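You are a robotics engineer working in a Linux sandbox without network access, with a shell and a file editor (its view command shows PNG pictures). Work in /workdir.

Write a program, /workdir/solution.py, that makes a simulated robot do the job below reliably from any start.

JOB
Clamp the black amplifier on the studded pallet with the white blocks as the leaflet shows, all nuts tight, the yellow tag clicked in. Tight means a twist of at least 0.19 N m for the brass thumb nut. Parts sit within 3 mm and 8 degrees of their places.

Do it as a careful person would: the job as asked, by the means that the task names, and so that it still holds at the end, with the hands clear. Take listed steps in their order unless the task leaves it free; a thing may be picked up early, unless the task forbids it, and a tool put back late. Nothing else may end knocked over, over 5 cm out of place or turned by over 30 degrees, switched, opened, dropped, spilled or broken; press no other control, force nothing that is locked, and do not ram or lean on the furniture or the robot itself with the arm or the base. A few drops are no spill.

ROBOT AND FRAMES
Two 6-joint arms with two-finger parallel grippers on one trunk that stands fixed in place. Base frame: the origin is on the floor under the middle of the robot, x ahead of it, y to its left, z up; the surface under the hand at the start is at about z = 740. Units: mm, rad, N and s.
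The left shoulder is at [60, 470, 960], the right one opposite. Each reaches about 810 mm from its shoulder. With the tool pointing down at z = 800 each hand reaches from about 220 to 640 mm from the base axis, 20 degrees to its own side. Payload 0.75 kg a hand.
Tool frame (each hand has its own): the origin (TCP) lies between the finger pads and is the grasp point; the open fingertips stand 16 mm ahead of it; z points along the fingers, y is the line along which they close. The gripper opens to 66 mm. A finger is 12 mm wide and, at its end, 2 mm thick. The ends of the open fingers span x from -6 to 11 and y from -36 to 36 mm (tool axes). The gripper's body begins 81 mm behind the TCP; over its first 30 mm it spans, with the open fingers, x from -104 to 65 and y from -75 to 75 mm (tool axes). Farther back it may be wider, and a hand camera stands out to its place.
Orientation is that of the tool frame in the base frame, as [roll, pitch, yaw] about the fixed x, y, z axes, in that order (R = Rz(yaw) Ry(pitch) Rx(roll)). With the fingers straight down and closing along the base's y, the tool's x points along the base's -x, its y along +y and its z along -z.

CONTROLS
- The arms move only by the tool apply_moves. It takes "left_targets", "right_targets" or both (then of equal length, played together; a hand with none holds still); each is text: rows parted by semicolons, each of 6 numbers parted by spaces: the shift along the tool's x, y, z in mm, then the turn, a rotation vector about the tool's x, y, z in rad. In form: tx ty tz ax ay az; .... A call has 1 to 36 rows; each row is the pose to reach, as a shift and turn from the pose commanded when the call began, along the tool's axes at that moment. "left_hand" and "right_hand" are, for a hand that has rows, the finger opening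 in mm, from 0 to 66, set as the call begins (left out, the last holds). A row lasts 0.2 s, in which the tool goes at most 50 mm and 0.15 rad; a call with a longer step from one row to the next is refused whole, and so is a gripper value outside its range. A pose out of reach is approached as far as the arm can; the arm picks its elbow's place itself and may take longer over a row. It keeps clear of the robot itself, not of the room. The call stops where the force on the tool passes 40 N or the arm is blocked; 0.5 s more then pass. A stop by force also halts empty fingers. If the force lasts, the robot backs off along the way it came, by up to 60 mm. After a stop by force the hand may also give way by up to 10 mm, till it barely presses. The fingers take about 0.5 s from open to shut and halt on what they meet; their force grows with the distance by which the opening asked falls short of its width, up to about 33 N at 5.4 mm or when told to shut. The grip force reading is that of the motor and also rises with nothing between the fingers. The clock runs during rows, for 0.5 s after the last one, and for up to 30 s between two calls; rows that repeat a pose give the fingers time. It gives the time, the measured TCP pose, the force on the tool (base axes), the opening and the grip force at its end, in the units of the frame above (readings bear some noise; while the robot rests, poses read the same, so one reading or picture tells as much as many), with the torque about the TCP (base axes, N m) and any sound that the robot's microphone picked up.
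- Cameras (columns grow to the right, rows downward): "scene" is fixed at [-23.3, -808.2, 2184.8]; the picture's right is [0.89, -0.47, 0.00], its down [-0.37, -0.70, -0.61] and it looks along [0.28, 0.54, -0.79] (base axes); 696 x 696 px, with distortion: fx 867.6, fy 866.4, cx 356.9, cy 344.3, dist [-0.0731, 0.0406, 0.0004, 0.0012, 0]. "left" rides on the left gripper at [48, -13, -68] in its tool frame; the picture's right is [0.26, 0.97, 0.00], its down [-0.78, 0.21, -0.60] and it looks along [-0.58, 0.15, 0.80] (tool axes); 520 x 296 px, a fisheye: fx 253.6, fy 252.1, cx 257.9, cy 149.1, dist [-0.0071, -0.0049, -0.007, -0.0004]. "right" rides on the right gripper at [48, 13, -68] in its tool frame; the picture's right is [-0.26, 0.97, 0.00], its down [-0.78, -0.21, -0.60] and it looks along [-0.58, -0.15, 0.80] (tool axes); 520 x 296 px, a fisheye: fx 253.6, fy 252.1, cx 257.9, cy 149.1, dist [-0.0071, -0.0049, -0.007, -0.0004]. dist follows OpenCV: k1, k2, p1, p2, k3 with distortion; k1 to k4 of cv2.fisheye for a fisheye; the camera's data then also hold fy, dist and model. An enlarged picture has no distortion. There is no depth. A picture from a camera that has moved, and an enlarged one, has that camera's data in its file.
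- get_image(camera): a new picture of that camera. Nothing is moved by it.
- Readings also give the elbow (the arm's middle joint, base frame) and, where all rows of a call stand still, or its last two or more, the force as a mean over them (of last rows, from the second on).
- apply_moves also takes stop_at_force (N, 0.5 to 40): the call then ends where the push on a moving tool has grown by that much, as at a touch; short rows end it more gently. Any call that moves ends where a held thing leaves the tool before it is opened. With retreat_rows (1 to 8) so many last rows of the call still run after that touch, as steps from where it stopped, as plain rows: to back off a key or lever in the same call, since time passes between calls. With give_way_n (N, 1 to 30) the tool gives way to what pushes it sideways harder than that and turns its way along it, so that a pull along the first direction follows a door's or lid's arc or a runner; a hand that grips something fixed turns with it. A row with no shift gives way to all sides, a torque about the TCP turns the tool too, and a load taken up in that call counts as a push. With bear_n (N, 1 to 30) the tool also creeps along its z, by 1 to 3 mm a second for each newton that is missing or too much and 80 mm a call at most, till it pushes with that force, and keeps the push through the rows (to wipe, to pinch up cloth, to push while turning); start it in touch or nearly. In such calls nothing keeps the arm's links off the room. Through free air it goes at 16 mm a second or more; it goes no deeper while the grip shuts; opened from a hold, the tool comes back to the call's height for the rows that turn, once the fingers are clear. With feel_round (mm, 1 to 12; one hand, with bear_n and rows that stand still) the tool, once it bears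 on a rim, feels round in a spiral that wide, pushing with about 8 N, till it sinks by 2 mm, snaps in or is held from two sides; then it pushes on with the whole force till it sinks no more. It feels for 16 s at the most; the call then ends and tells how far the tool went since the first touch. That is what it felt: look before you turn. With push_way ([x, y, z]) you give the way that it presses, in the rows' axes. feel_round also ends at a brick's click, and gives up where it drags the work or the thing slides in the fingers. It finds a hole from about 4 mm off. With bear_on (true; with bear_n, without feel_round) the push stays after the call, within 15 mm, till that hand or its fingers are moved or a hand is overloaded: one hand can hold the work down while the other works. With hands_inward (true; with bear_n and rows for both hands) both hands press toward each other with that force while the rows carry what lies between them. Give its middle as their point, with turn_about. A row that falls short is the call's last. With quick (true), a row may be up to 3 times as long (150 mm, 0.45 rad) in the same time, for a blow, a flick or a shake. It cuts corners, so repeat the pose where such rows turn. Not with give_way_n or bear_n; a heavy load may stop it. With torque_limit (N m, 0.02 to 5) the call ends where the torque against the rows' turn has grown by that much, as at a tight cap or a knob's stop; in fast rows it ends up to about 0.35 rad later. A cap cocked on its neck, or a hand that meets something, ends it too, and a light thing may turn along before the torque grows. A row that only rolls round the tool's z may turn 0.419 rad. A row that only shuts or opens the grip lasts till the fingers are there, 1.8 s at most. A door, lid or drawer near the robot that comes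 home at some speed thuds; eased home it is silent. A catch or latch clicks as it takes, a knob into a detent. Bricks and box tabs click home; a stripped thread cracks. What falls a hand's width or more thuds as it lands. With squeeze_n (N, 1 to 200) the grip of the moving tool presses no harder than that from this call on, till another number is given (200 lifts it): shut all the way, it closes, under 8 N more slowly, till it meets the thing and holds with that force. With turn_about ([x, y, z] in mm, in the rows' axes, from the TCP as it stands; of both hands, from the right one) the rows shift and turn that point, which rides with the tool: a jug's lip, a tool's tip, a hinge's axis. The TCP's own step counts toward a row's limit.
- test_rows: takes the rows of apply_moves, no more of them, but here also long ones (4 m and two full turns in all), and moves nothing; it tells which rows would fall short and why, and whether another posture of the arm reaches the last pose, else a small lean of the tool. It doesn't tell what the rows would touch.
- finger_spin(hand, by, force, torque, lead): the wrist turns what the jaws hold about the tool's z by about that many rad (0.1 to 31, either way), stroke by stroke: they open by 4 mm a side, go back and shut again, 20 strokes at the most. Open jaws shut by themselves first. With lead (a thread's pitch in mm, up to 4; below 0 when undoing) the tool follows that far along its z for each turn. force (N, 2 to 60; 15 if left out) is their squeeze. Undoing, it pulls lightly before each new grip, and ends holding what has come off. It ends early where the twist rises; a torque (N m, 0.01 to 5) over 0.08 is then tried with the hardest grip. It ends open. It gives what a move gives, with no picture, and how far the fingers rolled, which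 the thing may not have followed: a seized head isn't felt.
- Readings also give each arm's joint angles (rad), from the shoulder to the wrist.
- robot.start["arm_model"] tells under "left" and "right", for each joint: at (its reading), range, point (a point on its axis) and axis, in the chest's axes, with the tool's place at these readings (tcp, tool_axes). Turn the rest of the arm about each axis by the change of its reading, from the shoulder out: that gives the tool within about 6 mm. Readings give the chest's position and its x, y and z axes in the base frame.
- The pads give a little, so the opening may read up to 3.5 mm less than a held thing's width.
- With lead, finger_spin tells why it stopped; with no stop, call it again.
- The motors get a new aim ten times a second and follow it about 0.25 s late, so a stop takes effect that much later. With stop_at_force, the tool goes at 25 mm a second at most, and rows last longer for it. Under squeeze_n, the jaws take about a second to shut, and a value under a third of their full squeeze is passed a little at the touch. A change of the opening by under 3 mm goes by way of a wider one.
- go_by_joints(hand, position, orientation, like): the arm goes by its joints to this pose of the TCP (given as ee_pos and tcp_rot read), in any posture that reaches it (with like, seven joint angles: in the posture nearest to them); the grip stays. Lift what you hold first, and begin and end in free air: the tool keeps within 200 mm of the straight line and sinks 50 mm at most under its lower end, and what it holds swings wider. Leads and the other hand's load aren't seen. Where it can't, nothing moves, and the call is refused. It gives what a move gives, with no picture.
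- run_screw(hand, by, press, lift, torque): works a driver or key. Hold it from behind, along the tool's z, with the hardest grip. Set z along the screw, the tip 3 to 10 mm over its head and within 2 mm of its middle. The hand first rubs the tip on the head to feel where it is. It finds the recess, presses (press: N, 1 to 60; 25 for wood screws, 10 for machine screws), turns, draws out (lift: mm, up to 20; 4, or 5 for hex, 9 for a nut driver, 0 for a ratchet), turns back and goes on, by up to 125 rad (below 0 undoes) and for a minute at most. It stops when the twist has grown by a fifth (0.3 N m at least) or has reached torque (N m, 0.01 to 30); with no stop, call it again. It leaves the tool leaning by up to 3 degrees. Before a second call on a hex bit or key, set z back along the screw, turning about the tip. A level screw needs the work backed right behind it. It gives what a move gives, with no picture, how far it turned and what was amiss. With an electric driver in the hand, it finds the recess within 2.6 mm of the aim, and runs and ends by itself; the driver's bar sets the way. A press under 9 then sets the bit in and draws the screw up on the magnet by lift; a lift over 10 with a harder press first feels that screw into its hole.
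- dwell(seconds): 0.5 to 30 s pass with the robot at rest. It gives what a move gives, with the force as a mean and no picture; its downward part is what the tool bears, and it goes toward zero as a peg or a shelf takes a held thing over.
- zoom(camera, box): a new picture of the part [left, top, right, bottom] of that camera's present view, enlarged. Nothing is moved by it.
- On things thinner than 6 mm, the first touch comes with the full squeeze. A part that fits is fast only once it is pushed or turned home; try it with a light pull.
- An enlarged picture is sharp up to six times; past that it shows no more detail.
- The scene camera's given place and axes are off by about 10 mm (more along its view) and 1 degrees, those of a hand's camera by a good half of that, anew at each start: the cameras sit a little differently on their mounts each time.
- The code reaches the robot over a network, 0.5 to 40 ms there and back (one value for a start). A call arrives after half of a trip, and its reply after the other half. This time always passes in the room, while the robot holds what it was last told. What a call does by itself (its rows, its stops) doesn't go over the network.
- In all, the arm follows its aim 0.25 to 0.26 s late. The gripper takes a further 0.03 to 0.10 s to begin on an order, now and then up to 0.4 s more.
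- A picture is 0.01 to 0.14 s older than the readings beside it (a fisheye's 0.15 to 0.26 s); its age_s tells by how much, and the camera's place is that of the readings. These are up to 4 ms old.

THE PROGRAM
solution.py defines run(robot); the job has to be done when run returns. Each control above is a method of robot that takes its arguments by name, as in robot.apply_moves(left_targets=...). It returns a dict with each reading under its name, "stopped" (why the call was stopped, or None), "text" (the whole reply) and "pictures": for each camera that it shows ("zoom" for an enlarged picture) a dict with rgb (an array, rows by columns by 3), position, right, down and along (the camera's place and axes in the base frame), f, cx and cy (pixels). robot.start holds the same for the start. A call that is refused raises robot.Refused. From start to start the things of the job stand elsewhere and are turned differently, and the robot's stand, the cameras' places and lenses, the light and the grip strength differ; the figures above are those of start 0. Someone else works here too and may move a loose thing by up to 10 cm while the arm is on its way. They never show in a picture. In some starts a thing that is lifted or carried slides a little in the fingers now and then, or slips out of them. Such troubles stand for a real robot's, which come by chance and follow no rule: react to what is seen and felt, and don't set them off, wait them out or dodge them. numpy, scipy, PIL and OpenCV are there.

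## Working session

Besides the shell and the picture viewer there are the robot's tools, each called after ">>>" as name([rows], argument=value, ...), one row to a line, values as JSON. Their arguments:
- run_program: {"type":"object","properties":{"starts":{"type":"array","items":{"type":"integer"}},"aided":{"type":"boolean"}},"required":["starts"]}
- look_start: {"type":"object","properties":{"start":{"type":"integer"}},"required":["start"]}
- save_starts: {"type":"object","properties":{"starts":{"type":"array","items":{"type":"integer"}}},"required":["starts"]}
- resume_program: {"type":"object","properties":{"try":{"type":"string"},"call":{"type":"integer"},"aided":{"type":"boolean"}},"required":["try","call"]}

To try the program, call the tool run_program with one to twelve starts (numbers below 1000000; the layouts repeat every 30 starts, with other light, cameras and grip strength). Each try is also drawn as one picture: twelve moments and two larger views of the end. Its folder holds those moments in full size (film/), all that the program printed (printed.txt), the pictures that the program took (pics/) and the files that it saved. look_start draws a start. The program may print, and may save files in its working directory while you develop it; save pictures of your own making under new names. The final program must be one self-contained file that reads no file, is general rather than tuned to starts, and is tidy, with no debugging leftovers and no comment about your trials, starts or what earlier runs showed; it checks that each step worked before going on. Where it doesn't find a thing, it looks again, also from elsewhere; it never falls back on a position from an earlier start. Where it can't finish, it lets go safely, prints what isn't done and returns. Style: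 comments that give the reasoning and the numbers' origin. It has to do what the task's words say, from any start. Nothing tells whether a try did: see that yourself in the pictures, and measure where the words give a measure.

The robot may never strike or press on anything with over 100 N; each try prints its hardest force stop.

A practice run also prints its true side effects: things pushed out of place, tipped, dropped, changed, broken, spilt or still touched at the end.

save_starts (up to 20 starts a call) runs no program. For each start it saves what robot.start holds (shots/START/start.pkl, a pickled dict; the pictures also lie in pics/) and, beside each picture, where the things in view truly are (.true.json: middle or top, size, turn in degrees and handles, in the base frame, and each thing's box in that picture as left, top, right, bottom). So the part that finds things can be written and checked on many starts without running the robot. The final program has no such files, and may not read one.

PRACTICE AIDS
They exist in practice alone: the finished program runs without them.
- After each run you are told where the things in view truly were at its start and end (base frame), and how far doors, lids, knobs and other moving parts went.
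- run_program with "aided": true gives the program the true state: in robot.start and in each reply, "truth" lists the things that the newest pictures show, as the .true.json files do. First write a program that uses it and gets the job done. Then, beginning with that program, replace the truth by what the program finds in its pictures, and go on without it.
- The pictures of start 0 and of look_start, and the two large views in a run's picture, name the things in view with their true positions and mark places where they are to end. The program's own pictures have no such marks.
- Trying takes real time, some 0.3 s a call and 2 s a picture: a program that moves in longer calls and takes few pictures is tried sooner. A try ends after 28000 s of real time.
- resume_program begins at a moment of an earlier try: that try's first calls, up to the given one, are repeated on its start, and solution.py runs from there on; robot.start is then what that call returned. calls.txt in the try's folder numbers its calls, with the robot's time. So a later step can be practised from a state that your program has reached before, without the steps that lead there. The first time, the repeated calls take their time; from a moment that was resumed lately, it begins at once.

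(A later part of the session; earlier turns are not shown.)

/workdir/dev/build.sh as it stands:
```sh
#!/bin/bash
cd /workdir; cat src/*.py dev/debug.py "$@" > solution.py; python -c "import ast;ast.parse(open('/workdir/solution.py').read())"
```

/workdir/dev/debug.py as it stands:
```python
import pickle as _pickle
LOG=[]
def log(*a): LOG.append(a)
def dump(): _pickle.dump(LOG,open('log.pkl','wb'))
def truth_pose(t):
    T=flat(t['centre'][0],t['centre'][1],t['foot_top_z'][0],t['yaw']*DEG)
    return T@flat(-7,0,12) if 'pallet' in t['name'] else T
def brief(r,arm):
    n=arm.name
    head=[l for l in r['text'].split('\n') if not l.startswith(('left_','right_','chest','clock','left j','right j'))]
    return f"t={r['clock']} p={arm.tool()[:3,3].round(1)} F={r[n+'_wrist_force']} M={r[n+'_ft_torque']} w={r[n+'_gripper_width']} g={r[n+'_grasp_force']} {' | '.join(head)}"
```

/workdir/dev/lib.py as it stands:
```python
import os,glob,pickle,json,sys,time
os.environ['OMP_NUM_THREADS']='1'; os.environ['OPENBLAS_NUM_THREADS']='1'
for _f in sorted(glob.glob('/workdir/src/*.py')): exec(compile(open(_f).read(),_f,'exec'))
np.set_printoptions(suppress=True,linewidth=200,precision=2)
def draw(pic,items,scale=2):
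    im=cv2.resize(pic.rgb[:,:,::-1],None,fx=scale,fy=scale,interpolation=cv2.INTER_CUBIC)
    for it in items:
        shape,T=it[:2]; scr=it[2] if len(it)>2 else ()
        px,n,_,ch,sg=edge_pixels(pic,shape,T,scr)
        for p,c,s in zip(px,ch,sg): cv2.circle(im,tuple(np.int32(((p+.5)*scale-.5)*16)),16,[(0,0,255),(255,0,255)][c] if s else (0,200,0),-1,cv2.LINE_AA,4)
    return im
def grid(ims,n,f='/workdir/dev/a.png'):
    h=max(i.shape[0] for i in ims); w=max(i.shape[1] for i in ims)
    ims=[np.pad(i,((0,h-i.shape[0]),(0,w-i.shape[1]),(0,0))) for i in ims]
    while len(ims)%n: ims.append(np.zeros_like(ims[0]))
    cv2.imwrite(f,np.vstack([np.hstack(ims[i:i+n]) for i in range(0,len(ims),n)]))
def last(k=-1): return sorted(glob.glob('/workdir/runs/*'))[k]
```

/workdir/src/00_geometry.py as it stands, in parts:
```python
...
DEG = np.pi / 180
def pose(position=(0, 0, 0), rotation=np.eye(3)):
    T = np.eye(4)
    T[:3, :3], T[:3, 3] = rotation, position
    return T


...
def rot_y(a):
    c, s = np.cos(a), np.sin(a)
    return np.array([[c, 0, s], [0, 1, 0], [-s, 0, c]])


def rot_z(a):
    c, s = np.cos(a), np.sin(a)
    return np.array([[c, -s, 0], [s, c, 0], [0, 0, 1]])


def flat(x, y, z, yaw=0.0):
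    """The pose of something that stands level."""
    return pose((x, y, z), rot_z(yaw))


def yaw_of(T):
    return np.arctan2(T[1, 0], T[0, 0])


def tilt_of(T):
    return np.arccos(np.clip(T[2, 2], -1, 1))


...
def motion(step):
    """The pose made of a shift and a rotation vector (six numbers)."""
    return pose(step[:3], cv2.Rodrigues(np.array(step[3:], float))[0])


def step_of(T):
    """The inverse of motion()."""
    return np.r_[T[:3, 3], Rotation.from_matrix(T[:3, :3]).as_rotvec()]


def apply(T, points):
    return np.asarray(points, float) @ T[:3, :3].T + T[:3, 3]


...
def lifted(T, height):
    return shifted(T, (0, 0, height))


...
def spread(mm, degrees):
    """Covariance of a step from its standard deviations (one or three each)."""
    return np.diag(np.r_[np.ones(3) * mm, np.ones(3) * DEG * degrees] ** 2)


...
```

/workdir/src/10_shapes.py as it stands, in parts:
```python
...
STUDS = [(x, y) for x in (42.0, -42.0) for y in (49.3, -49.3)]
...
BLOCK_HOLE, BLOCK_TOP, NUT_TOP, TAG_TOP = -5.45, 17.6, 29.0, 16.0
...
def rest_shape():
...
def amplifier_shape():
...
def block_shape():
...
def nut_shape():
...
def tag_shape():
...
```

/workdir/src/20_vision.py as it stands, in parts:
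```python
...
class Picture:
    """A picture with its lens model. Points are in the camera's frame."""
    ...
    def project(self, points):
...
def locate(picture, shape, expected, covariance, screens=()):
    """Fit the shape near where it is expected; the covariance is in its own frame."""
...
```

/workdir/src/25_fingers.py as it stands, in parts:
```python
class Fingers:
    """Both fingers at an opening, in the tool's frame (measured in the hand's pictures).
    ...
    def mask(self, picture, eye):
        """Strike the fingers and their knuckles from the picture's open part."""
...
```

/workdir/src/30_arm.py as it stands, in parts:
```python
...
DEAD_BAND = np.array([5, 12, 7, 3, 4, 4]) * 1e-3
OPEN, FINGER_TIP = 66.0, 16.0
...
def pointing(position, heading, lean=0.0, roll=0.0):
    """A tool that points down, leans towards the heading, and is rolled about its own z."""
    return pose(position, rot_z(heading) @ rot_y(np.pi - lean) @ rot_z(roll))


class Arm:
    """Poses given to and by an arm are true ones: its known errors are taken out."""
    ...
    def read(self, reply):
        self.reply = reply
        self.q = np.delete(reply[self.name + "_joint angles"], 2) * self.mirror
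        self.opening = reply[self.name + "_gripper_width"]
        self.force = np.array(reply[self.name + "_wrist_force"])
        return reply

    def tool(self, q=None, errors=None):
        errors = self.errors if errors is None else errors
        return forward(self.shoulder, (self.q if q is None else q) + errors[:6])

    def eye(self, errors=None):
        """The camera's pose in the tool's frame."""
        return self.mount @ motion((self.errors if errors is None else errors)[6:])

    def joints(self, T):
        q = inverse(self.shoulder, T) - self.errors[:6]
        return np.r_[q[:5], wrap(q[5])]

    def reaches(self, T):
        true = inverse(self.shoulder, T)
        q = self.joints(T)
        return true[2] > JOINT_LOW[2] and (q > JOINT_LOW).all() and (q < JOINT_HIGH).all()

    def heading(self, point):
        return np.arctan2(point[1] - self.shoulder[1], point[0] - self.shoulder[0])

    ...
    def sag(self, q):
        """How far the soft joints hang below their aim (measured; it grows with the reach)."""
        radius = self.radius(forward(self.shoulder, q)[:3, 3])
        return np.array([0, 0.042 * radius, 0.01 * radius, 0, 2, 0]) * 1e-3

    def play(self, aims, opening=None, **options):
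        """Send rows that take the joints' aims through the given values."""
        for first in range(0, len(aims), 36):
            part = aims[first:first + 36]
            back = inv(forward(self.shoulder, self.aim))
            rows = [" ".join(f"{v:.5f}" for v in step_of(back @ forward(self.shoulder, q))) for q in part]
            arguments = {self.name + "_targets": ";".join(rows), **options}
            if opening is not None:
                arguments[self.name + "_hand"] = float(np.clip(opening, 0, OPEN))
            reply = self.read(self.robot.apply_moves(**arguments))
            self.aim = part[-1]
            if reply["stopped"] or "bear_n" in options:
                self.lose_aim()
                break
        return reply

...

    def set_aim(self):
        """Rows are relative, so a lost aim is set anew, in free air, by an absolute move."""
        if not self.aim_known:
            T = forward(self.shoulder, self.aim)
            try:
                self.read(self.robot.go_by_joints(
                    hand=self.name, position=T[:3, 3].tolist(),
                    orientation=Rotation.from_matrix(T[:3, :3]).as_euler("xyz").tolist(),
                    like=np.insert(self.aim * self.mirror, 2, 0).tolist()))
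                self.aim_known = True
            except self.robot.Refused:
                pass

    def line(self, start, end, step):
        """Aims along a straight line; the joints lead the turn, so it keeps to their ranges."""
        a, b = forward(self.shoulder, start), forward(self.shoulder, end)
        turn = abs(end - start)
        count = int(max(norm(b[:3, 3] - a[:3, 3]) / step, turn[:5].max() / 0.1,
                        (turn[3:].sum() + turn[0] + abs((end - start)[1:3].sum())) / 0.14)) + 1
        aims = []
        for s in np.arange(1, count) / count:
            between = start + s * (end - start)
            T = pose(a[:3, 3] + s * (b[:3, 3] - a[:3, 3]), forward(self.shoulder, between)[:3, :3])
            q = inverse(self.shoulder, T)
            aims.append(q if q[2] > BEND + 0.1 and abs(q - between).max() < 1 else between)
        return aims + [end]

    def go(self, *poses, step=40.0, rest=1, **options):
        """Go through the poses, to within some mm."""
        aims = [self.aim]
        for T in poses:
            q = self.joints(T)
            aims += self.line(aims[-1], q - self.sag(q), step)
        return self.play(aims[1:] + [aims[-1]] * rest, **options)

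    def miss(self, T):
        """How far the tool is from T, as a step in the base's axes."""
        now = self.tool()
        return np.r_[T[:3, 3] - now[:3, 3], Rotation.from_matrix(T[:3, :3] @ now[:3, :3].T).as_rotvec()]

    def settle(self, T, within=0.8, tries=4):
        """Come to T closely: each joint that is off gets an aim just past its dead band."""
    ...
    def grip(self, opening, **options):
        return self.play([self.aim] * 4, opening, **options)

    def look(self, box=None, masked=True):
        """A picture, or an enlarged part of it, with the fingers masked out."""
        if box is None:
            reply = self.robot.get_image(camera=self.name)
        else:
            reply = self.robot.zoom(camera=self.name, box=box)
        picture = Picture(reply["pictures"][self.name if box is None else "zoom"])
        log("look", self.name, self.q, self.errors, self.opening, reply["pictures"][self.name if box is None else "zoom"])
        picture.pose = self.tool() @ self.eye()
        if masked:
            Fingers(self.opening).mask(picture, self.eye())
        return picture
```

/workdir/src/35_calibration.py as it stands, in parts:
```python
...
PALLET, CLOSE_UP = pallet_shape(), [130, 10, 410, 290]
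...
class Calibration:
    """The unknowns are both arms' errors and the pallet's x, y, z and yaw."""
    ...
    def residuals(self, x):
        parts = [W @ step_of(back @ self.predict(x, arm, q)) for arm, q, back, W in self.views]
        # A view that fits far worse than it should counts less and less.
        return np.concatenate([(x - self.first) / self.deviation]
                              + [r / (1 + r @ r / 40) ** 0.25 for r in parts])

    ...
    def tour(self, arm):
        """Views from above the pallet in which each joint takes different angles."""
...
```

View /workdir/runs/012_start2/film.png

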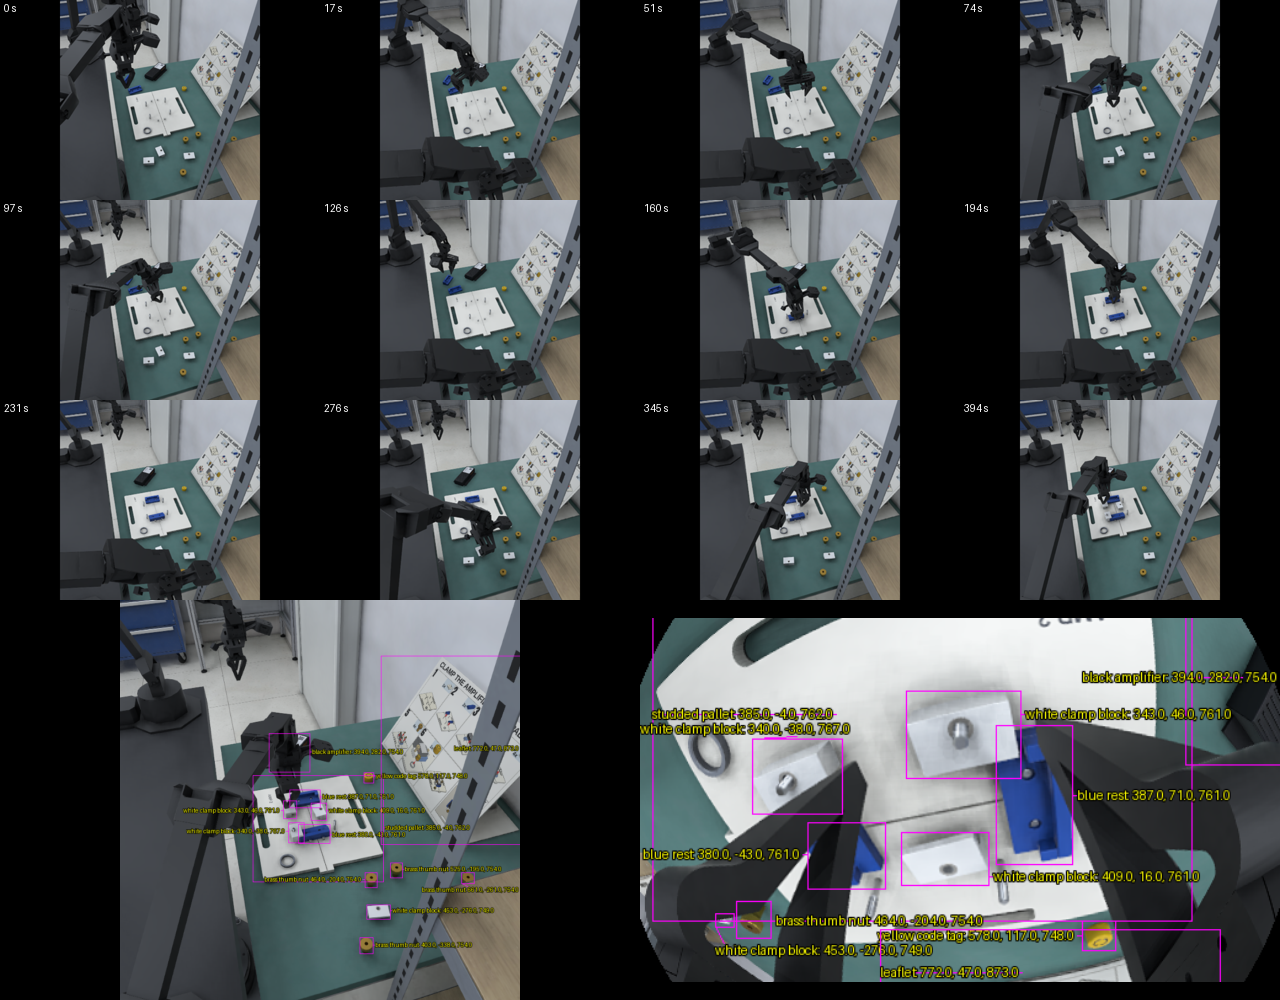

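```bash
cd /workdir/dev && cat > scn.py <<'E'
from lib import *
from scipy.optimize import least_squares
def load(s):
    d=pickle.load(open(f'/workdir/shots/{s}/start.pkl','rb'))
    tr={}
    for k in ('scene','left','right'):
        j=json.load(open(f'/workdir/shots/{s}/pics/000_{k}.true.json')); tr[k]=j['things'] if isinstance(j,dict) else j
    return d,tr
def true_scene(s):
    d,tr=load(s); p=Picture(d['pictures']['scene'])
    ts=[t for t in tr['scene'] if max(t['size'])<80]
    X=np.array([t['centre'] for t in ts]); U=np.array([[(t['box'][0]+t['box'][2])/2,(t['box'][1]+t['box'][3])/2] for t in ts])
    f=lambda x:np.r_[(p.project(apply(inv(p.pose@motion(x)),X))-U).ravel(),x[:3]/10,x[3:]/DEG]
    p.pose=p.pose@motion(least_squares(f,np.zeros(6),loss='cauchy').x); return p,tr
def ortho(p,z,x0=100,x1=1000,y0=-700,y1=700,res=2):
    X,Y=np.meshgrid(np.arange(x1,x0,-res),np.arange(y1,y0,-res),indexing='ij')
    px=p.project(apply(inv(p.pose),np.dstack([X,Y,0*X+z])))
    return cv2.remap(p.rgb[:,:,::-1],px.astype(np.float32),None,cv2.INTER_LINEAR)
if __name__=='__main__':
    ims=[]
    for s in range(30):
        p,tr=true_scene(s); im=ortho(p,740,res=4.5)
        for y in (-500,-400,0,500): cv2.line(im,(int((700-y)/4.5),0),(int((700-y)/4.5),200),(0,0,255))
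        for x in (200,400,700): cv2.line(im,(0,int((1000-x)/4.5)),(320,int((1000-x)/4.5)),(0,255,255))
        cv2.putText(im,str(s),(3,15),0,.6,(255,0,255),2); ims.append(im)
        print(s,p.pose[:3,3].round(),[(t['name'][:7],t['centre'],t['yaw']) for t in tr['scene'] if not any(k in t['name'] for k in('pallet','rest','ampl','block','nut','tag'))][:3])
    grid(ims,5)
E
python scn.py | cut -c1-170
```

```text
0 [ -22. -813. 2185.] []Traceback (most recent call last):
  File "/workdir/dev/scn.py", line 22, in <module>
    p,tr=true_scene(s); im=ortho(p,740,res=4.5)
         ~~~~~~~~~~^^^
  File "/workdir/dev/scn.py", line 12, in true_scene
    X=np.array([t['centre'] for t in ts]); U=np.array([[(t['box'][0]+t['box'][2])/2,(t['box'][1]+t['box'][3])/2] for t in ts])
                                                         ~^^^^^^^
KeyError: 'box'
```

View /workdir/dev/a.png

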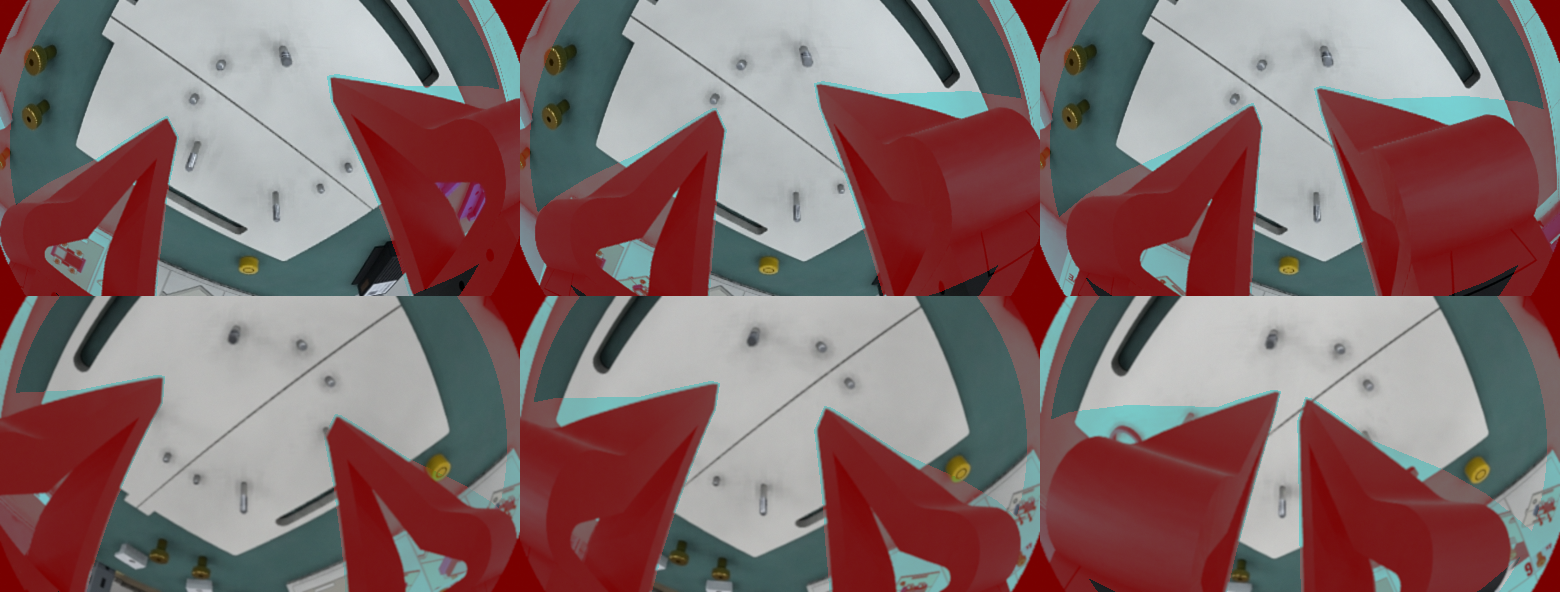

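```bash
cd /workdir/dev && sed -i "s/if max(t\['size'\])<80\]/if max(t['size'])<80 and 'box' in t]/" scn.py && python scn.py | cut -c1-150
```

```text
0 [ -22. -813. 2185.] []
1 [ 234. -690. 1472.] []
2 [ 245. -628. 1452.] []
3 [  18.  744. 1710.] [('box of ', [621.0, -670.0, 1064.0], -90.0)]
4 [  99. -668. 1376.] []
5 [-498. 1044. 1932.] []
6 [ 151.  769. 1380.] []
7 [ 334. -511. 1559.] []
8 [ 109. -772. 1764.] []
9 [ 100.  740. 1374.] []
10 [ 165.  507. 1676.] [('fuse tr', [631.0, -740.0, 1058.0], -90.0), ('box of ', [671.0, -520.0, 1064.0], -90.0), ('green c', [651.0, -979.0, 1078.0],
11 [ 241. -754. 1324.] []
12 [ 170. -481. 1623.] []
13 [  -88. -1024.  2055.] [('leaflet', [800.0, -98.0, 873.0], -90.0)]
14 [ 161.  884. 1511.] []
15 [ 142.  211. 2096.] [('box of ', [671.0, -620.0, 1064.0], -90.0)]
16 [  64.  966. 1544.] []
17 [ 339.  682. 1345.] []
18 [  75.  757. 1393.] []
19 [ 266. -128. 1785.] [('box of ', [621.0, -620.0, 1064.0], -90.0), ('leaflet', [763.0, -33.0, 873.0], -84.0)]
20 [ 135. -711. 1368.] []
21 [  29. -734. 1680.] []
22 [ -189. -1188.  1688.] []
23 [ -60. -985. 1560.] []
24 [ 185.   -5. 1803.] [('box of ', [621.0, -570.0, 1064.0], -90.0)]
25 [-281. -830. 1585.] []
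26 [ 185. -107. 1813.] []
27 [ 302. -752. 1467.] [('leaflet', [763.0, -156.0, 873.0], -89.0)]
28 [ -60.  943. 1487.] [('box of ', [621.0, -570.0, 1064.0], -90.0), ('leaflet', [753.0, -65.0, 873.0], -94.0)]
29 [ -57.  219. 2109.] [('leaflet', [713.0, -16.0, 873.0], -91.0)]
```

View /workdir/dev/a.png

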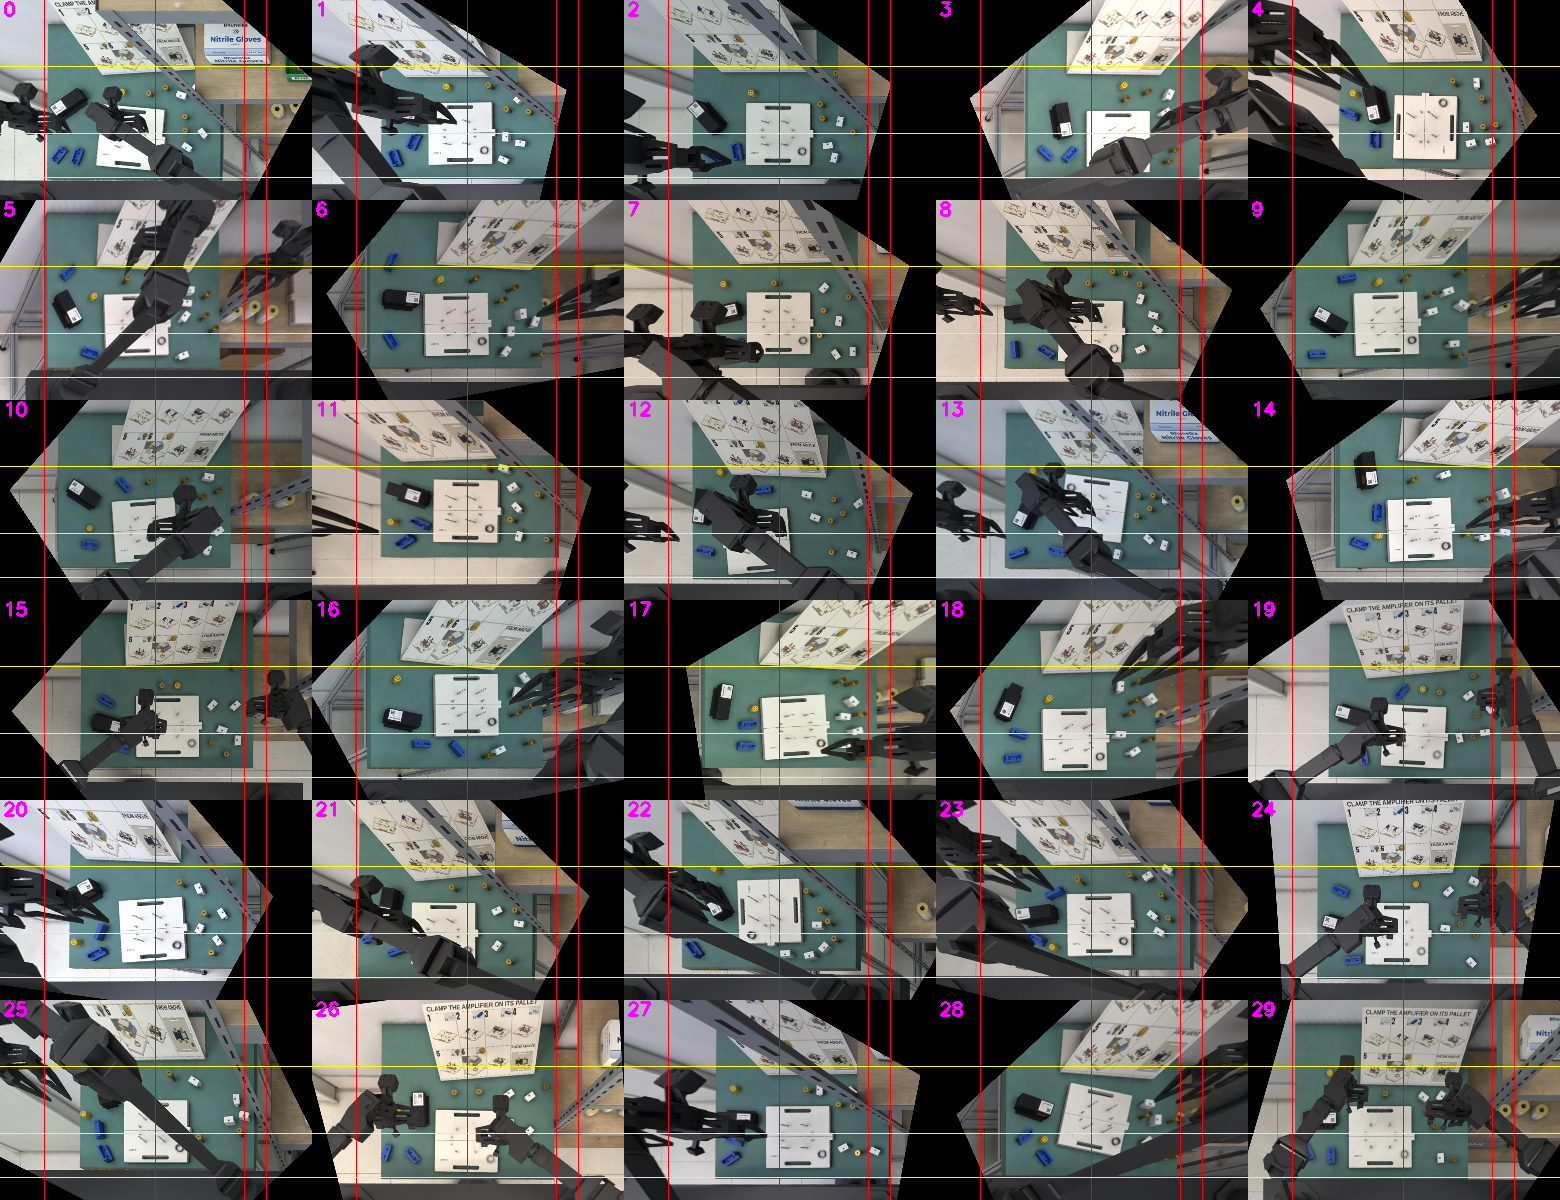

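```bash
cd /workdir/dev && cat > t10.py <<'E'
from scn import *
ims=[]
for s in (2,28,24,10,0,3):
    p,tr=true_scene(s); im=ortho(p,740,150,800,-700,-150,res=1.3)
    for y in range(-700,-150,50): cv2.line(im,(int((-150-y)/1.3),0),(int((-150-y)/1.3),600),(0,0,255) if y%100==0 else (0,0,120)); cv2.putText(im,str(y),(int((-150-y)/1.3),30),0,.35,(255,255,0))
    for x in range(200,800,50): cv2.line(im,(0,int((800-x)/1.3)),(600,int((800-x)/1.3)),(0,255,255) if x%100==0 else (0,120,120)); cv2.putText(im,str(x),(0,int((800-x)/1.3)),0,.35,(255,255,0))
    cv2.putText(im,str(s),(3,15),0,.6,(255,0,255),2); ims.append(im)
grid(ims,3)
E
python t10.py
```

```text
(no output)
```

View /workdir/dev/a.png

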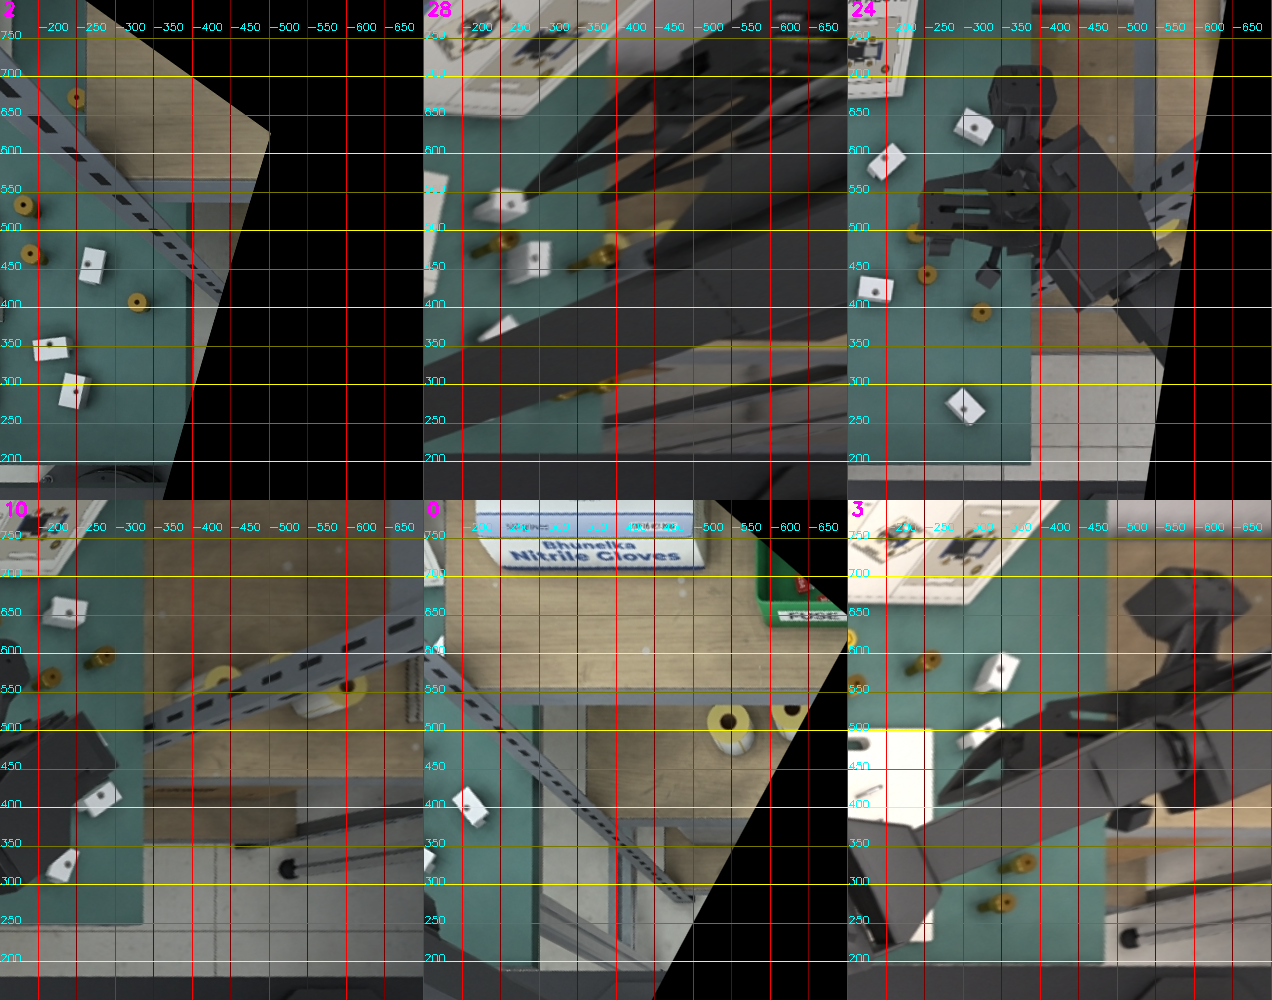

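```bash
cd /workdir
python - <<'E'
s=open('/workdir/src/30_arm.py').read()
old=s[s.index("            if reply[\"stopped\"] or \"bear_n\" in options:"):s.index("    def set_aim(self):")]
new='''            log("play", self.name, self.aim, self.q, options, {k: v for k, v in reply.items() if k not in ("pictures", "truth")})
            if reply["stopped"] or options.keys() & {"bear_n"} or "out of reach" in reply["text"]:
                self.lose_aim()
                break
        return reply

    def lose_aim(self):
        """The robot has changed its aim by itself; guess it from where the joints are."""
        measured = "commanded pose is now the measured one" in self.reply["text"]
        self.aim, self.aim_known = self.q - (0 if measured else self.sag(self.q)), False

'''
s=s.replace(old,new)
old=s[s.index("    def go(self"):s.index("    def miss(self")]
new='''    def go(self, *poses, step=40.0, rest=1, **options):
        """Go through the poses. Each joint's aim leads it by what its friction takes."""
        path = [self.q]
        for T in poses:
            path += self.line(path[-1], self.joints(T), step)
        lead = np.clip(self.aim + self.sag(self.q) - self.q, -0.8 * DEAD_BAND, 0.8 * DEAD_BAND)
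        aims = []
        for before, q in zip(path, path[1:]):
            lead = np.clip(lead + 12 * (q - before), -0.8 * DEAD_BAND, 0.8 * DEAD_BAND)
            aims.append(q - self.sag(q) + lead)
        return self.play(self.line(self.aim, aims[0], 48) + aims[1:] + aims[-1:] * rest, **options)

'''
s=s.replace(old,new)
open('/workdir/src/30_arm.py','w').write(s)
E
sed -i 's/def go(self, \*poses, step=40.0/def go(self, *poses, step=32.0/; s/\/ 0.14)) + 1/\/ 0.115)) + 1/' src/30_arm.py
cat > dev/e_common.py <<'E'
def park(arm): arm.go(pointing(arm.shoulder+rot_z(-arm.side*.9)@[240,0,-20],-arm.side*.9),opening=OPEN)
SH=dict(rest=rest_shape(),amplifier=amplifier_shape(),block=block_shape(),nut=nut_shape(),tag=tag_shape())
def setup(robot):
    arms=[Arm(robot,'left'),Arm(robot,'right')]
    tr=robot.start['truth']
    pal=[truth_pose(t) for t in tr if 'pallet' in t['name']][0]
    for a in arms: a.set_aim(); park(a)
    cal=Calibration(arms,pal@flat(5,-5,0,.02))
    for a in arms: cal.tour(a); park(a)
    print('pallet',cal.x[24:].round(3).tolist(),'chi',(cal.residuals(cal.x)**2).sum(),len(cal.views))
    for a in arms: print(a.errors.round(5).tolist())
    return arms,flat(*cal.x[24:])
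def fit_world(pic,shape,T,cov,screens=(),name=''):
    back=inv(pic.pose); scr=[(s,back@t) for s,t in screens]
    f=locate(pic,shape,back@T,cov,scr); log('fit',name,f.T,f.matched,f.visible,back@T)
    print('  fit',name,f.matched,f.visible,(step_of(inv(T)@pic.pose@f.T)/[1,1,1,DEG,DEG,DEG]).round(1).tolist())
    return pic.pose@f.T
def mm(A,T): return (A.miss(T)/[1,1,1,DEG,DEG,DEG]).round(1).tolist()
GR=dict(rest=(0,(0,0),2.0,48),amplifier=(np.pi/2,(0,0),7,66),block=(0,(0,-6),4,58),nut=(None,(0,0),20.5,40),tag=(None,(0,0),7.5,42))
def grasp_pose(kind,yaw,lean):
    a,(x,y),z,w=GR[kind]
    return pose((x,y,z+5*abs(np.sin(lean))),rot_z(yaw)@rot_y(np.pi-lean))@pose((-3,0,-16))
def goals(kind,goal): return [goal@flat(0,0,0,a) for a in (np.arange(24)*np.pi/12 if kind in('nut','tag') else [0])]
def choose(A,kind,T,goal):
    a=GR[kind][0]; best=(1e9,None,None)
    for yaw in (np.arange(24)*np.pi/12 if a is None else [a+np.pi/2,a-np.pi/2]):
        for lean in ([0] if kind=='nut' else np.arange(-40,41,5)*DEG):
            G=grasp_pose(kind,yaw,lean)
            if not (A.reaches(T@G) and A.reaches(lifted(T@G,70))): continue
            for g in goals(kind,goal):
                c=abs(lean)*10+abs(A.joints(T@G)[5])*.3+abs(A.joints(g@G)[5])*.3
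                if c<best[0] and A.reaches(g@G) and A.reaches(lifted(g@G,70)): best=(c,G,g)
    return best[1:]
def pick(A,kind,T,G):
    A.go(lifted(A.tool(),max(0,860-A.tool()[2,3])),lifted(T@G,100),lifted(T@G,50),opening=GR[kind][3],rest=2)
    T=fit_world(A.look(),SH[kind],T,spread((3,3,1.5),(.4,.4,4)),name=kind)
    T=flat(*T[:3,3],yaw_of(T))
    A.go(lifted(T@G,25),step=20); A.settle(lifted(T@G,25),1.2,2); A.go(lifted(T@G,1),step=6); print('  at',mm(A,T@G)); A.settle(T@G)
    print('  grip',brief(A.grip(0),A)); H=inv(A.tool())@T
    A.go(lifted(T@G,70),step=25,rest=2)
    return H
def hover(A,kind,H,P,local,h,placed):
    A.go(lifted(P@local@inv(H),75),lifted(P@local@inv(H),h+12),rest=2); print('  hover',mm(A,lifted(P@local@inv(H),h+12)))
    pic=A.look(); S=fit_world(pic,SH[kind],A.tool()@H,spread(1.5,2),name=kind+' held'); H=inv(A.tool())@S
    Ps=fit_world(pic,PALLET,P,spread(2,.5),[(SH[kind],S)]+[(s,P@t) for s,t in placed],'pallet')
    z=A.look(CLOSE_UP); S2=fit_world(z,SH[kind],S,spread(1.5,2),name=kind+' held zoom'); H=inv(A.tool())@S2
    return H,Ps,Ps@local@inv(H)
def fresh(robot,kind):
    return [truth_pose(t) for c in ('scene',) for t in robot.get_image(camera=c)['truth'] if kind in t['name']]
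E
cat > dev/e3.py <<'E'
def run(robot):
  try:
    (L,R),P=setup(robot); placed=[]
    for roll in (0,np.pi/2):
        T=pointing((400,-40,900),R.heading((400,-40)),75*DEG,roll); R.go(T,rest=2); log('scene',R.tool(),R.q+R.errors[:6],P,robot.get_image(camera='scene')['pictures']['scene'],robot.zoom(camera='scene',box=[170,170,520,520])['pictures']['zoom'])
    park(R); R.look([0,0,200,200])
    jobs=[(L,'rest',flat(68,0,0,0),8),(L,'rest',flat(-68,0,0,np.pi),8),(L,'amplifier',flat(0,0,9,0),10)]
    for x,y in STUDS[:2]: jobs.append((R,'block',flat(x,y,0,np.pi*(y>0))@flat(0,-BLOCK_HOLE,0),32))
    for A,kind,local,h in jobs:
        if kind=='block' and len(placed)==3: park(L)
        print(kind)
        for T in fresh(robot,kind):
            if T[2,3]>745 or T[1,3]<-270: continue
            G,g=choose(A,kind,T,P@local)
            if G is not None: break
        else: print('no grasp'); continue
        H=pick(A,kind,T,G); print('  lean',round(180-tilt_of(G)/DEG))
        H,Ps,goal=hover(A,kind,H,P,local,h,placed)
        A.go(lifted(goal,h+3),step=4); A.settle(lifted(goal,h+3),.6); print('  above',mm(A,lifted(goal,h+3)))
        print('  down',brief(A.go(lifted(goal,h-7),step=2,rest=1),A),mm(A,goal))
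        if A.miss(goal)[2]<-h+3:
            r=A.play([A.aim]*3,bear_n=8,feel_round=4,push_way=(-A.tool()[2,:3]).tolist()); print('  feel',brief(r,A),mm(A,goal))
        print('  home',brief(A.go(lifted(goal,-4),step=4,rest=2),A),mm(A,goal))
        A.grip(GR[kind][3]); A.go(lifted(goal,55),step=20,rest=2); A.set_aim(); placed.append((SH[kind],local))
        pic=A.look(); P=fit_world(pic,PALLET,P,spread(2,.5),[(s,P@t) for s,t in placed],'pallet'); fit_world(pic,SH[kind],P@local,spread(1.5,1.5),[(s,P@t) for s,t in placed[:-1]],name=kind+' placed'); P=flat(*P[:3,3],yaw_of(P))
    print(P[:3,3].tolist(),yaw_of(P))
  finally: dump()
E
dev/build.sh dev/e_common.py dev/e3.py
```

```text
(no output)
```

>>> run_program(starts=[24], aided=true)

```text
start 24: the program ran to its end; ended at 339 s after 174 calls; force stops 0; side effects: none; picture: runs/013_start24/film.png
truly, at the start (base frame, mm): studded pallet middle [398.0, 23.0, 762.0], turned -90.0 degrees; blue rest middle [280.0, 226.0, 749.0], turned 5.0 degrees; blue rest middle [588.0, 283.0, 749.0], turned -23.0 degrees; black amplifier middle [434.0, 283.0, 754.0], turned 74.0 degrees; white clamp block middle [422.0, -185.0, 749.0], turned -97.0 degrees; white clamp block middle [271.0, -301.0, 749.0], turned -136.0 degrees; white clamp block middle [632.0, -313.0, 749.0], turned -118.0 degrees; white clamp block middle [585.0, -199.0, 749.0], turned 133.0 degrees; brass thumb nut middle [437.0, -248.0, 754.0], turned 104.0 degrees; brass thumb nut middle [490.0, -234.0, 754.0], turned -110.0 degrees; brass thumb nut middle [497.0, -291.0, 754.0], turned -117.0 degrees; brass thumb nut middle [390.0, -317.0, 754.0], turned 1.0 degrees; yellow code tag middle [619.0, -55.0, 748.0], turned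 -112.0 degrees; box of nitrile gloves middle [621.0, -570.0, 1064.0], turned -90.0 degrees
truly, at the end (base frame, mm): studded pallet middle [399.0, 21.0, 762.0], turned -90.0 degrees; blue rest middle [399.0, 96.0, 761.0], turned 89.0 degrees; blue rest middle [588.0, 283.0, 749.0], turned -23.0 degrees; black amplifier middle [398.0, 29.0, 775.0], turned -91.0 degrees; white clamp block middle [442.0, -14.0, 761.0], turned 89.0 degrees; white clamp block middle [271.0, -301.0, 749.0], turned -136.0 degrees; white clamp block middle [632.0, -313.0, 749.0], turned -118.0 degrees; white clamp block middle [355.0, -14.0, 772.0], turned -90.0 degrees; brass thumb nut middle [437.0, -248.0, 754.0], turned 104.0 degrees; brass thumb nut middle [490.0, -234.0, 754.0], turned -110.0 degrees; brass thumb nut middle [497.0, -291.0, 754.0], turned -117.0 degrees; brass thumb nut middle [390.0, -317.0, 754.0], turned 1.0 degrees; yellow code tag middle [619.0, -55.0, 748.0], turned -112.0 degrees; leaflet middle [759.0, -6.0, 873.0], turned -87.0 degrees
 0.5]
  grip t=234.8 p=[433.8 290.6 763. ] F=[-3.5, 1.9, 2.5] M=[0.08, 0.11, -0.09] w=53.9 g=26.0 
  lean 0
  hover [1.7, -0.4, 2.8, -0.2, -0.3, -0.2]
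  fit amplifier held 127 189 [0.6, -0.5, 0.9, -0.1, -0.2, -0.2]
  fit pallet 110 110 [0.0, 0.4, 0.6, -0.0, -0.1, -0.1]
  fit amplifier held zoom 129 190 [0.0, 0.1, 0.3, -0.0, 0.0, 0.1]
  above [0.8, 0.6, 2.0, 0.1, -0.2, 0.2]
  down t=253.6 p=[397.1  25.1 788. ] F=[1.5, -2.3, -1.4] M=[0.06, 0.06, -0.03] w=53.9 g=25.9  [0.7, 1.3, -2.9, 0.2, 0.2, 0.1]
  home t=255.0 p=[397.1  25.  783.6] F=[-4.9, 5.2, 3.3] M=[0.07, 0.14, 0.04] w=53.9 g=25.7  [0.6, 1.3, 1.6, 0.1, 0.1, 0.1]
  fit pallet 219 253 [-0.1, 0.5, 0.6, 0.1, -0.0, -0.1]
  fit amplifier placed 171 232 [0.8, -0.9, -2.5, -0.0, 0.6, -0.1]
block
  fit block 206 210 [-3.5, 1.2, 0.9, 0.0, -0.0, 0.1]
  at [-2.9, -0.1, 2.2, 0.3, 0.6, -0.2]
  grip t=277.8 p=[ 423.3 -182.5  760.9] F=[0.6, -0.5, -0.2] M=[0.05, -0.06, -0.01] w=41.6 g=26.4 
  lean 5
  hover [-2.5, -1.5, 2.8, 0.1, 0.5, 0.3]
  fit block held 98 156 [1.1, -0.2, -0.3, -0.1, -0.6, 0.1]
  fit pallet 154 168 [-0.3, -0.7, -0.9, -0.1, 0.1, -0.0]
  fit block held zoom 106 155 [-0.1, 0.2, -0.1, -0.1, 0.2, 0.1]
  above [0.2, -0.4, 0.1, 0.0, 0.1, -0.1]
  down t=293.4 p=[442.8 -11.3 795.1] F=[-0.9, -0.8, 2.2] M=[-0.12, 0.08, 0.02] w=41.6 g=25.7  [-1.0, -1.1, -23.0, -0.0, 0.3, -0.1]
  home t=295.8 p=[442.8 -11.5 772.6] F=[-7.7, -8.7, 10.6] M=[0.1, 0.16, -0.01] w=41.6 g=26.3  [-1.1, -0.8, -0.4, 0.1, 0.3, 0.2]
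  fit pallet 207 230 [-1.8, 0.5, 3.9, 0.2, 0.5, 0.1]
  fit block placed 189 210 [0.6, -0.7, 1.0, 0.3, 0.3, -0.3]
block
  fit block 172 190 [1.7, -3.6, 1.1, 0.0, 0.0, 0.2]
  at [0.9, 0.5, -1.6, 0.0, 0.1, 0.1]
  grip t=316.7 p=[ 588.4 -192.4  757.9] F=[1.2, 2.1, -0.4] M=[0.05, 0.0, -0.02] w=41.3 g=25.8 
  lean 5
  hover [-0.1, -1.5, -1.5, -0.4, 0.2, -0.1]
  fit block held 109 149 [0.8, 0.9, -0.5, 0.3, -0.0, -0.1]
  fit pallet 106 109 [0.7, -0.7, -3.9, 0.2, 0.0, 0.2]
  fit block held zoom 109 147 [0.2, -0.1, 0.2, -0.2, -0.2, 0.2]
  above [1.3, -0.2, 0.8, 0.1, -0.2, -0.2]
  down t=332.6 p=[350.1 -13.  795.3] F=[-1.2, -0.6, 1.8] M=[-0.03, 0.04, 0.01] w=41.3 g=26.0  [0.1, 0.9, -25.6, 0.2, -0.1, -0.1]
  home t=335.2 p=[351.  -12.  778.5] F=[-4.7, -7.0, 16.5] M=[0.03, -0.03, -0.06] w=41.4 g=25.8  [-0.7, -0.1, -8.7, -0.1, 0.2, 0.1]
  fit pallet 123 131 [-0.3, -0.3, -3.8, 0.4, -0.1, 0.2]
  fit block placed 110 162 [0.6, -3.4, 4.8, -1.3, 0.1, 0.2]
[398.2345504565051, 31.2814672731711, 753.0325620578743] -1.5610006538663659
```

```bash
cd /workdir && head -22 runs/013_start24/printed.txt | cut -c1-260; tail -22 runs/013_start24/calls.txt | tr '\n' ';'; cd dev; cat > show.py <<'E'
from lib import *
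SH=dict(rest=rest_shape(),amplifier=amplifier_shape(),block=block_shape(),nut=nut_shape(),tag=tag_shape(),pallet=PALLET)
def looks(d):
    L=pickle.load(open(d+'/log.pkl','rb')); out=[]
    class R: start=pickle.load(open('/workdir/shots/2/start.pkl','rb'))
    for l in L:
        if l[0]=='look':
            A=Arm(R,l[1]); A.q,A.errors,A.opening=l[2:5]; p=Picture(l[5]); p.pose=A.tool()@A.eye(); Fingers(A.opening).mask(p,A.eye()); p.arm=A; p.fits=[]; out.append(p)
        if l[0]=='fit': out[-1].fits.append(l[1:])
    return out
def overlay(p,scale=1.5): return draw(p,[(SH[f[0].split()[0]],f[1]) for f in p.fits],scale)
E
cat > t11.py <<'E'
from show import *
P=[p for p in looks(last()) if p.fits]
print([(i,[f[0] for f in p.fits]) for i,p in enumerate(P)])
grid([overlay(P[i]) for i in (4,5,7,12,13,15)],2)
E
python t11.py
```

```text
pallet [397.236, 31.402, 752.589, -1.569] chi 66.28982268315653 22
[0.01202, -0.00056, 0.00331, -0.0083, 0.01329, 0.01247, 1.73757, 3.69734, 2.44579, 0.00054, 0.00779, 0.00284]
[0.00879, -0.0028, 0.00452, -0.00178, -0.02443, 0.01421, 0.7334, 3.06588, 6.75729, 0.00493, 0.00913, -0.00941]
rest
  fit rest 8 195 [7.0, -7.4, 1.6, 0.0, 0.0, -9.2]
  at [0.2, 0.2, -1.1, 0.1, 0.0, 0.7]
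  grip t=172.6 p=[287.7 213.2 760.5] F=[-0.2, -0.8, -2.4] M=[0.02, 0.09, 0.01] w=0.3 g=20.3 
  lean 10
  hover [0.1, 1.7, -2.5, 0.3, 0.0, 0.4]
  fit rest held 3 69 [-1.3, 0.9, -0.2, -0.3, -0.5, 0.5]
  fit pallet 86 87 [-0.4, 0.2, -0.1, -0.0, 0.0, 0.2]
  fit rest held zoom 5 85 [-1.5, 0.9, -0.1, -0.3, -0.4, 0.7]
  above [0.1, -0.3, -0.1, 0.0, 0.0, 0.2]
  down t=186.7 p=[390.5 -41.1 774.4] F=[-0.8, 2.8, 1.0] M=[0.07, 0.04, -0.04] w=0.3 g=20.4  [-0.8, 1.5, -2.9, 0.3, 0.2, 0.2]
  home t=188.0 p=[390.5 -40.1 769.1] F=[2.4, -2.9, 2.9] M=[0.06, 0.08, -0.04] w=0.3 g=20.5  [-0.8, 0.5, 2.3, 0.2, 0.2, 0.3]
  fit pallet 224 226 [2.1, 1.5, 1.4, 0.1, -0.1, 0.4]
  fit rest placed 17 174 [-0.2, 0.9, -0.4, 0.0, -0.1, -0.2]
rest
  fit rest 179 189 [-1.9, 1.8, -0.3, 0.0, 0.0, 0.4]
  at [0.2, -0.5, -0.8, -0.1, -0.0, 0.1]
  grip t=205.0 p=[326.9 301.1 758.5] F=[0.7, -1.3, 6.8] M=[-0.14, 0.23, -0.07] w=31.1 g=25.2 
  lean 0
153 307.6 s get_image;154 308.9 s apply_moves;155 310.6 s apply_moves;156 311.7 s apply_moves;157 312.9 s apply_moves;158 314.0 s apply_moves;159 315.1 s apply_moves;160 316.7 s apply_moves;161 318.2 s apply_moves;162 324.3 s apply_moves;163 324.4 s get_image;164 324.7 s zoom;165 326.4 s apply_moves;166 327.5 s apply_moves;167 328.6 s apply_moves;168 329.8 s apply_moves;169 330.9 s apply_moves;170 332.6 s apply_moves;171 335.2 s apply_moves;172 337.5 s apply_moves;173 339.3 s apply_moves;174 339.3 s get_image;[(0, ['rest']), (1, ['rest held', 'pallet']), (2, ['rest held zoom']), (3, ['pallet', 'rest placed']), (4, ['rest']), (5, ['rest held', 'pallet']), (6, ['rest held zoom']), (7, ['pallet', 'rest placed']), (8, ['amplifier']), (9, ['amplifier held', 'pallet']), (10, ['amplifier held zoom']), (11, ['pallet', 'amplifier placed']), (12, ['block']), (13, ['block held', 'pallet']),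 (14, ['block held zoom']), (15, ['pallet', 'block placed']), (16, ['block']), (17, ['block held', 'pallet']), (18, ['block held zoom']), (19, ['pallet', 'block placed'])]
```

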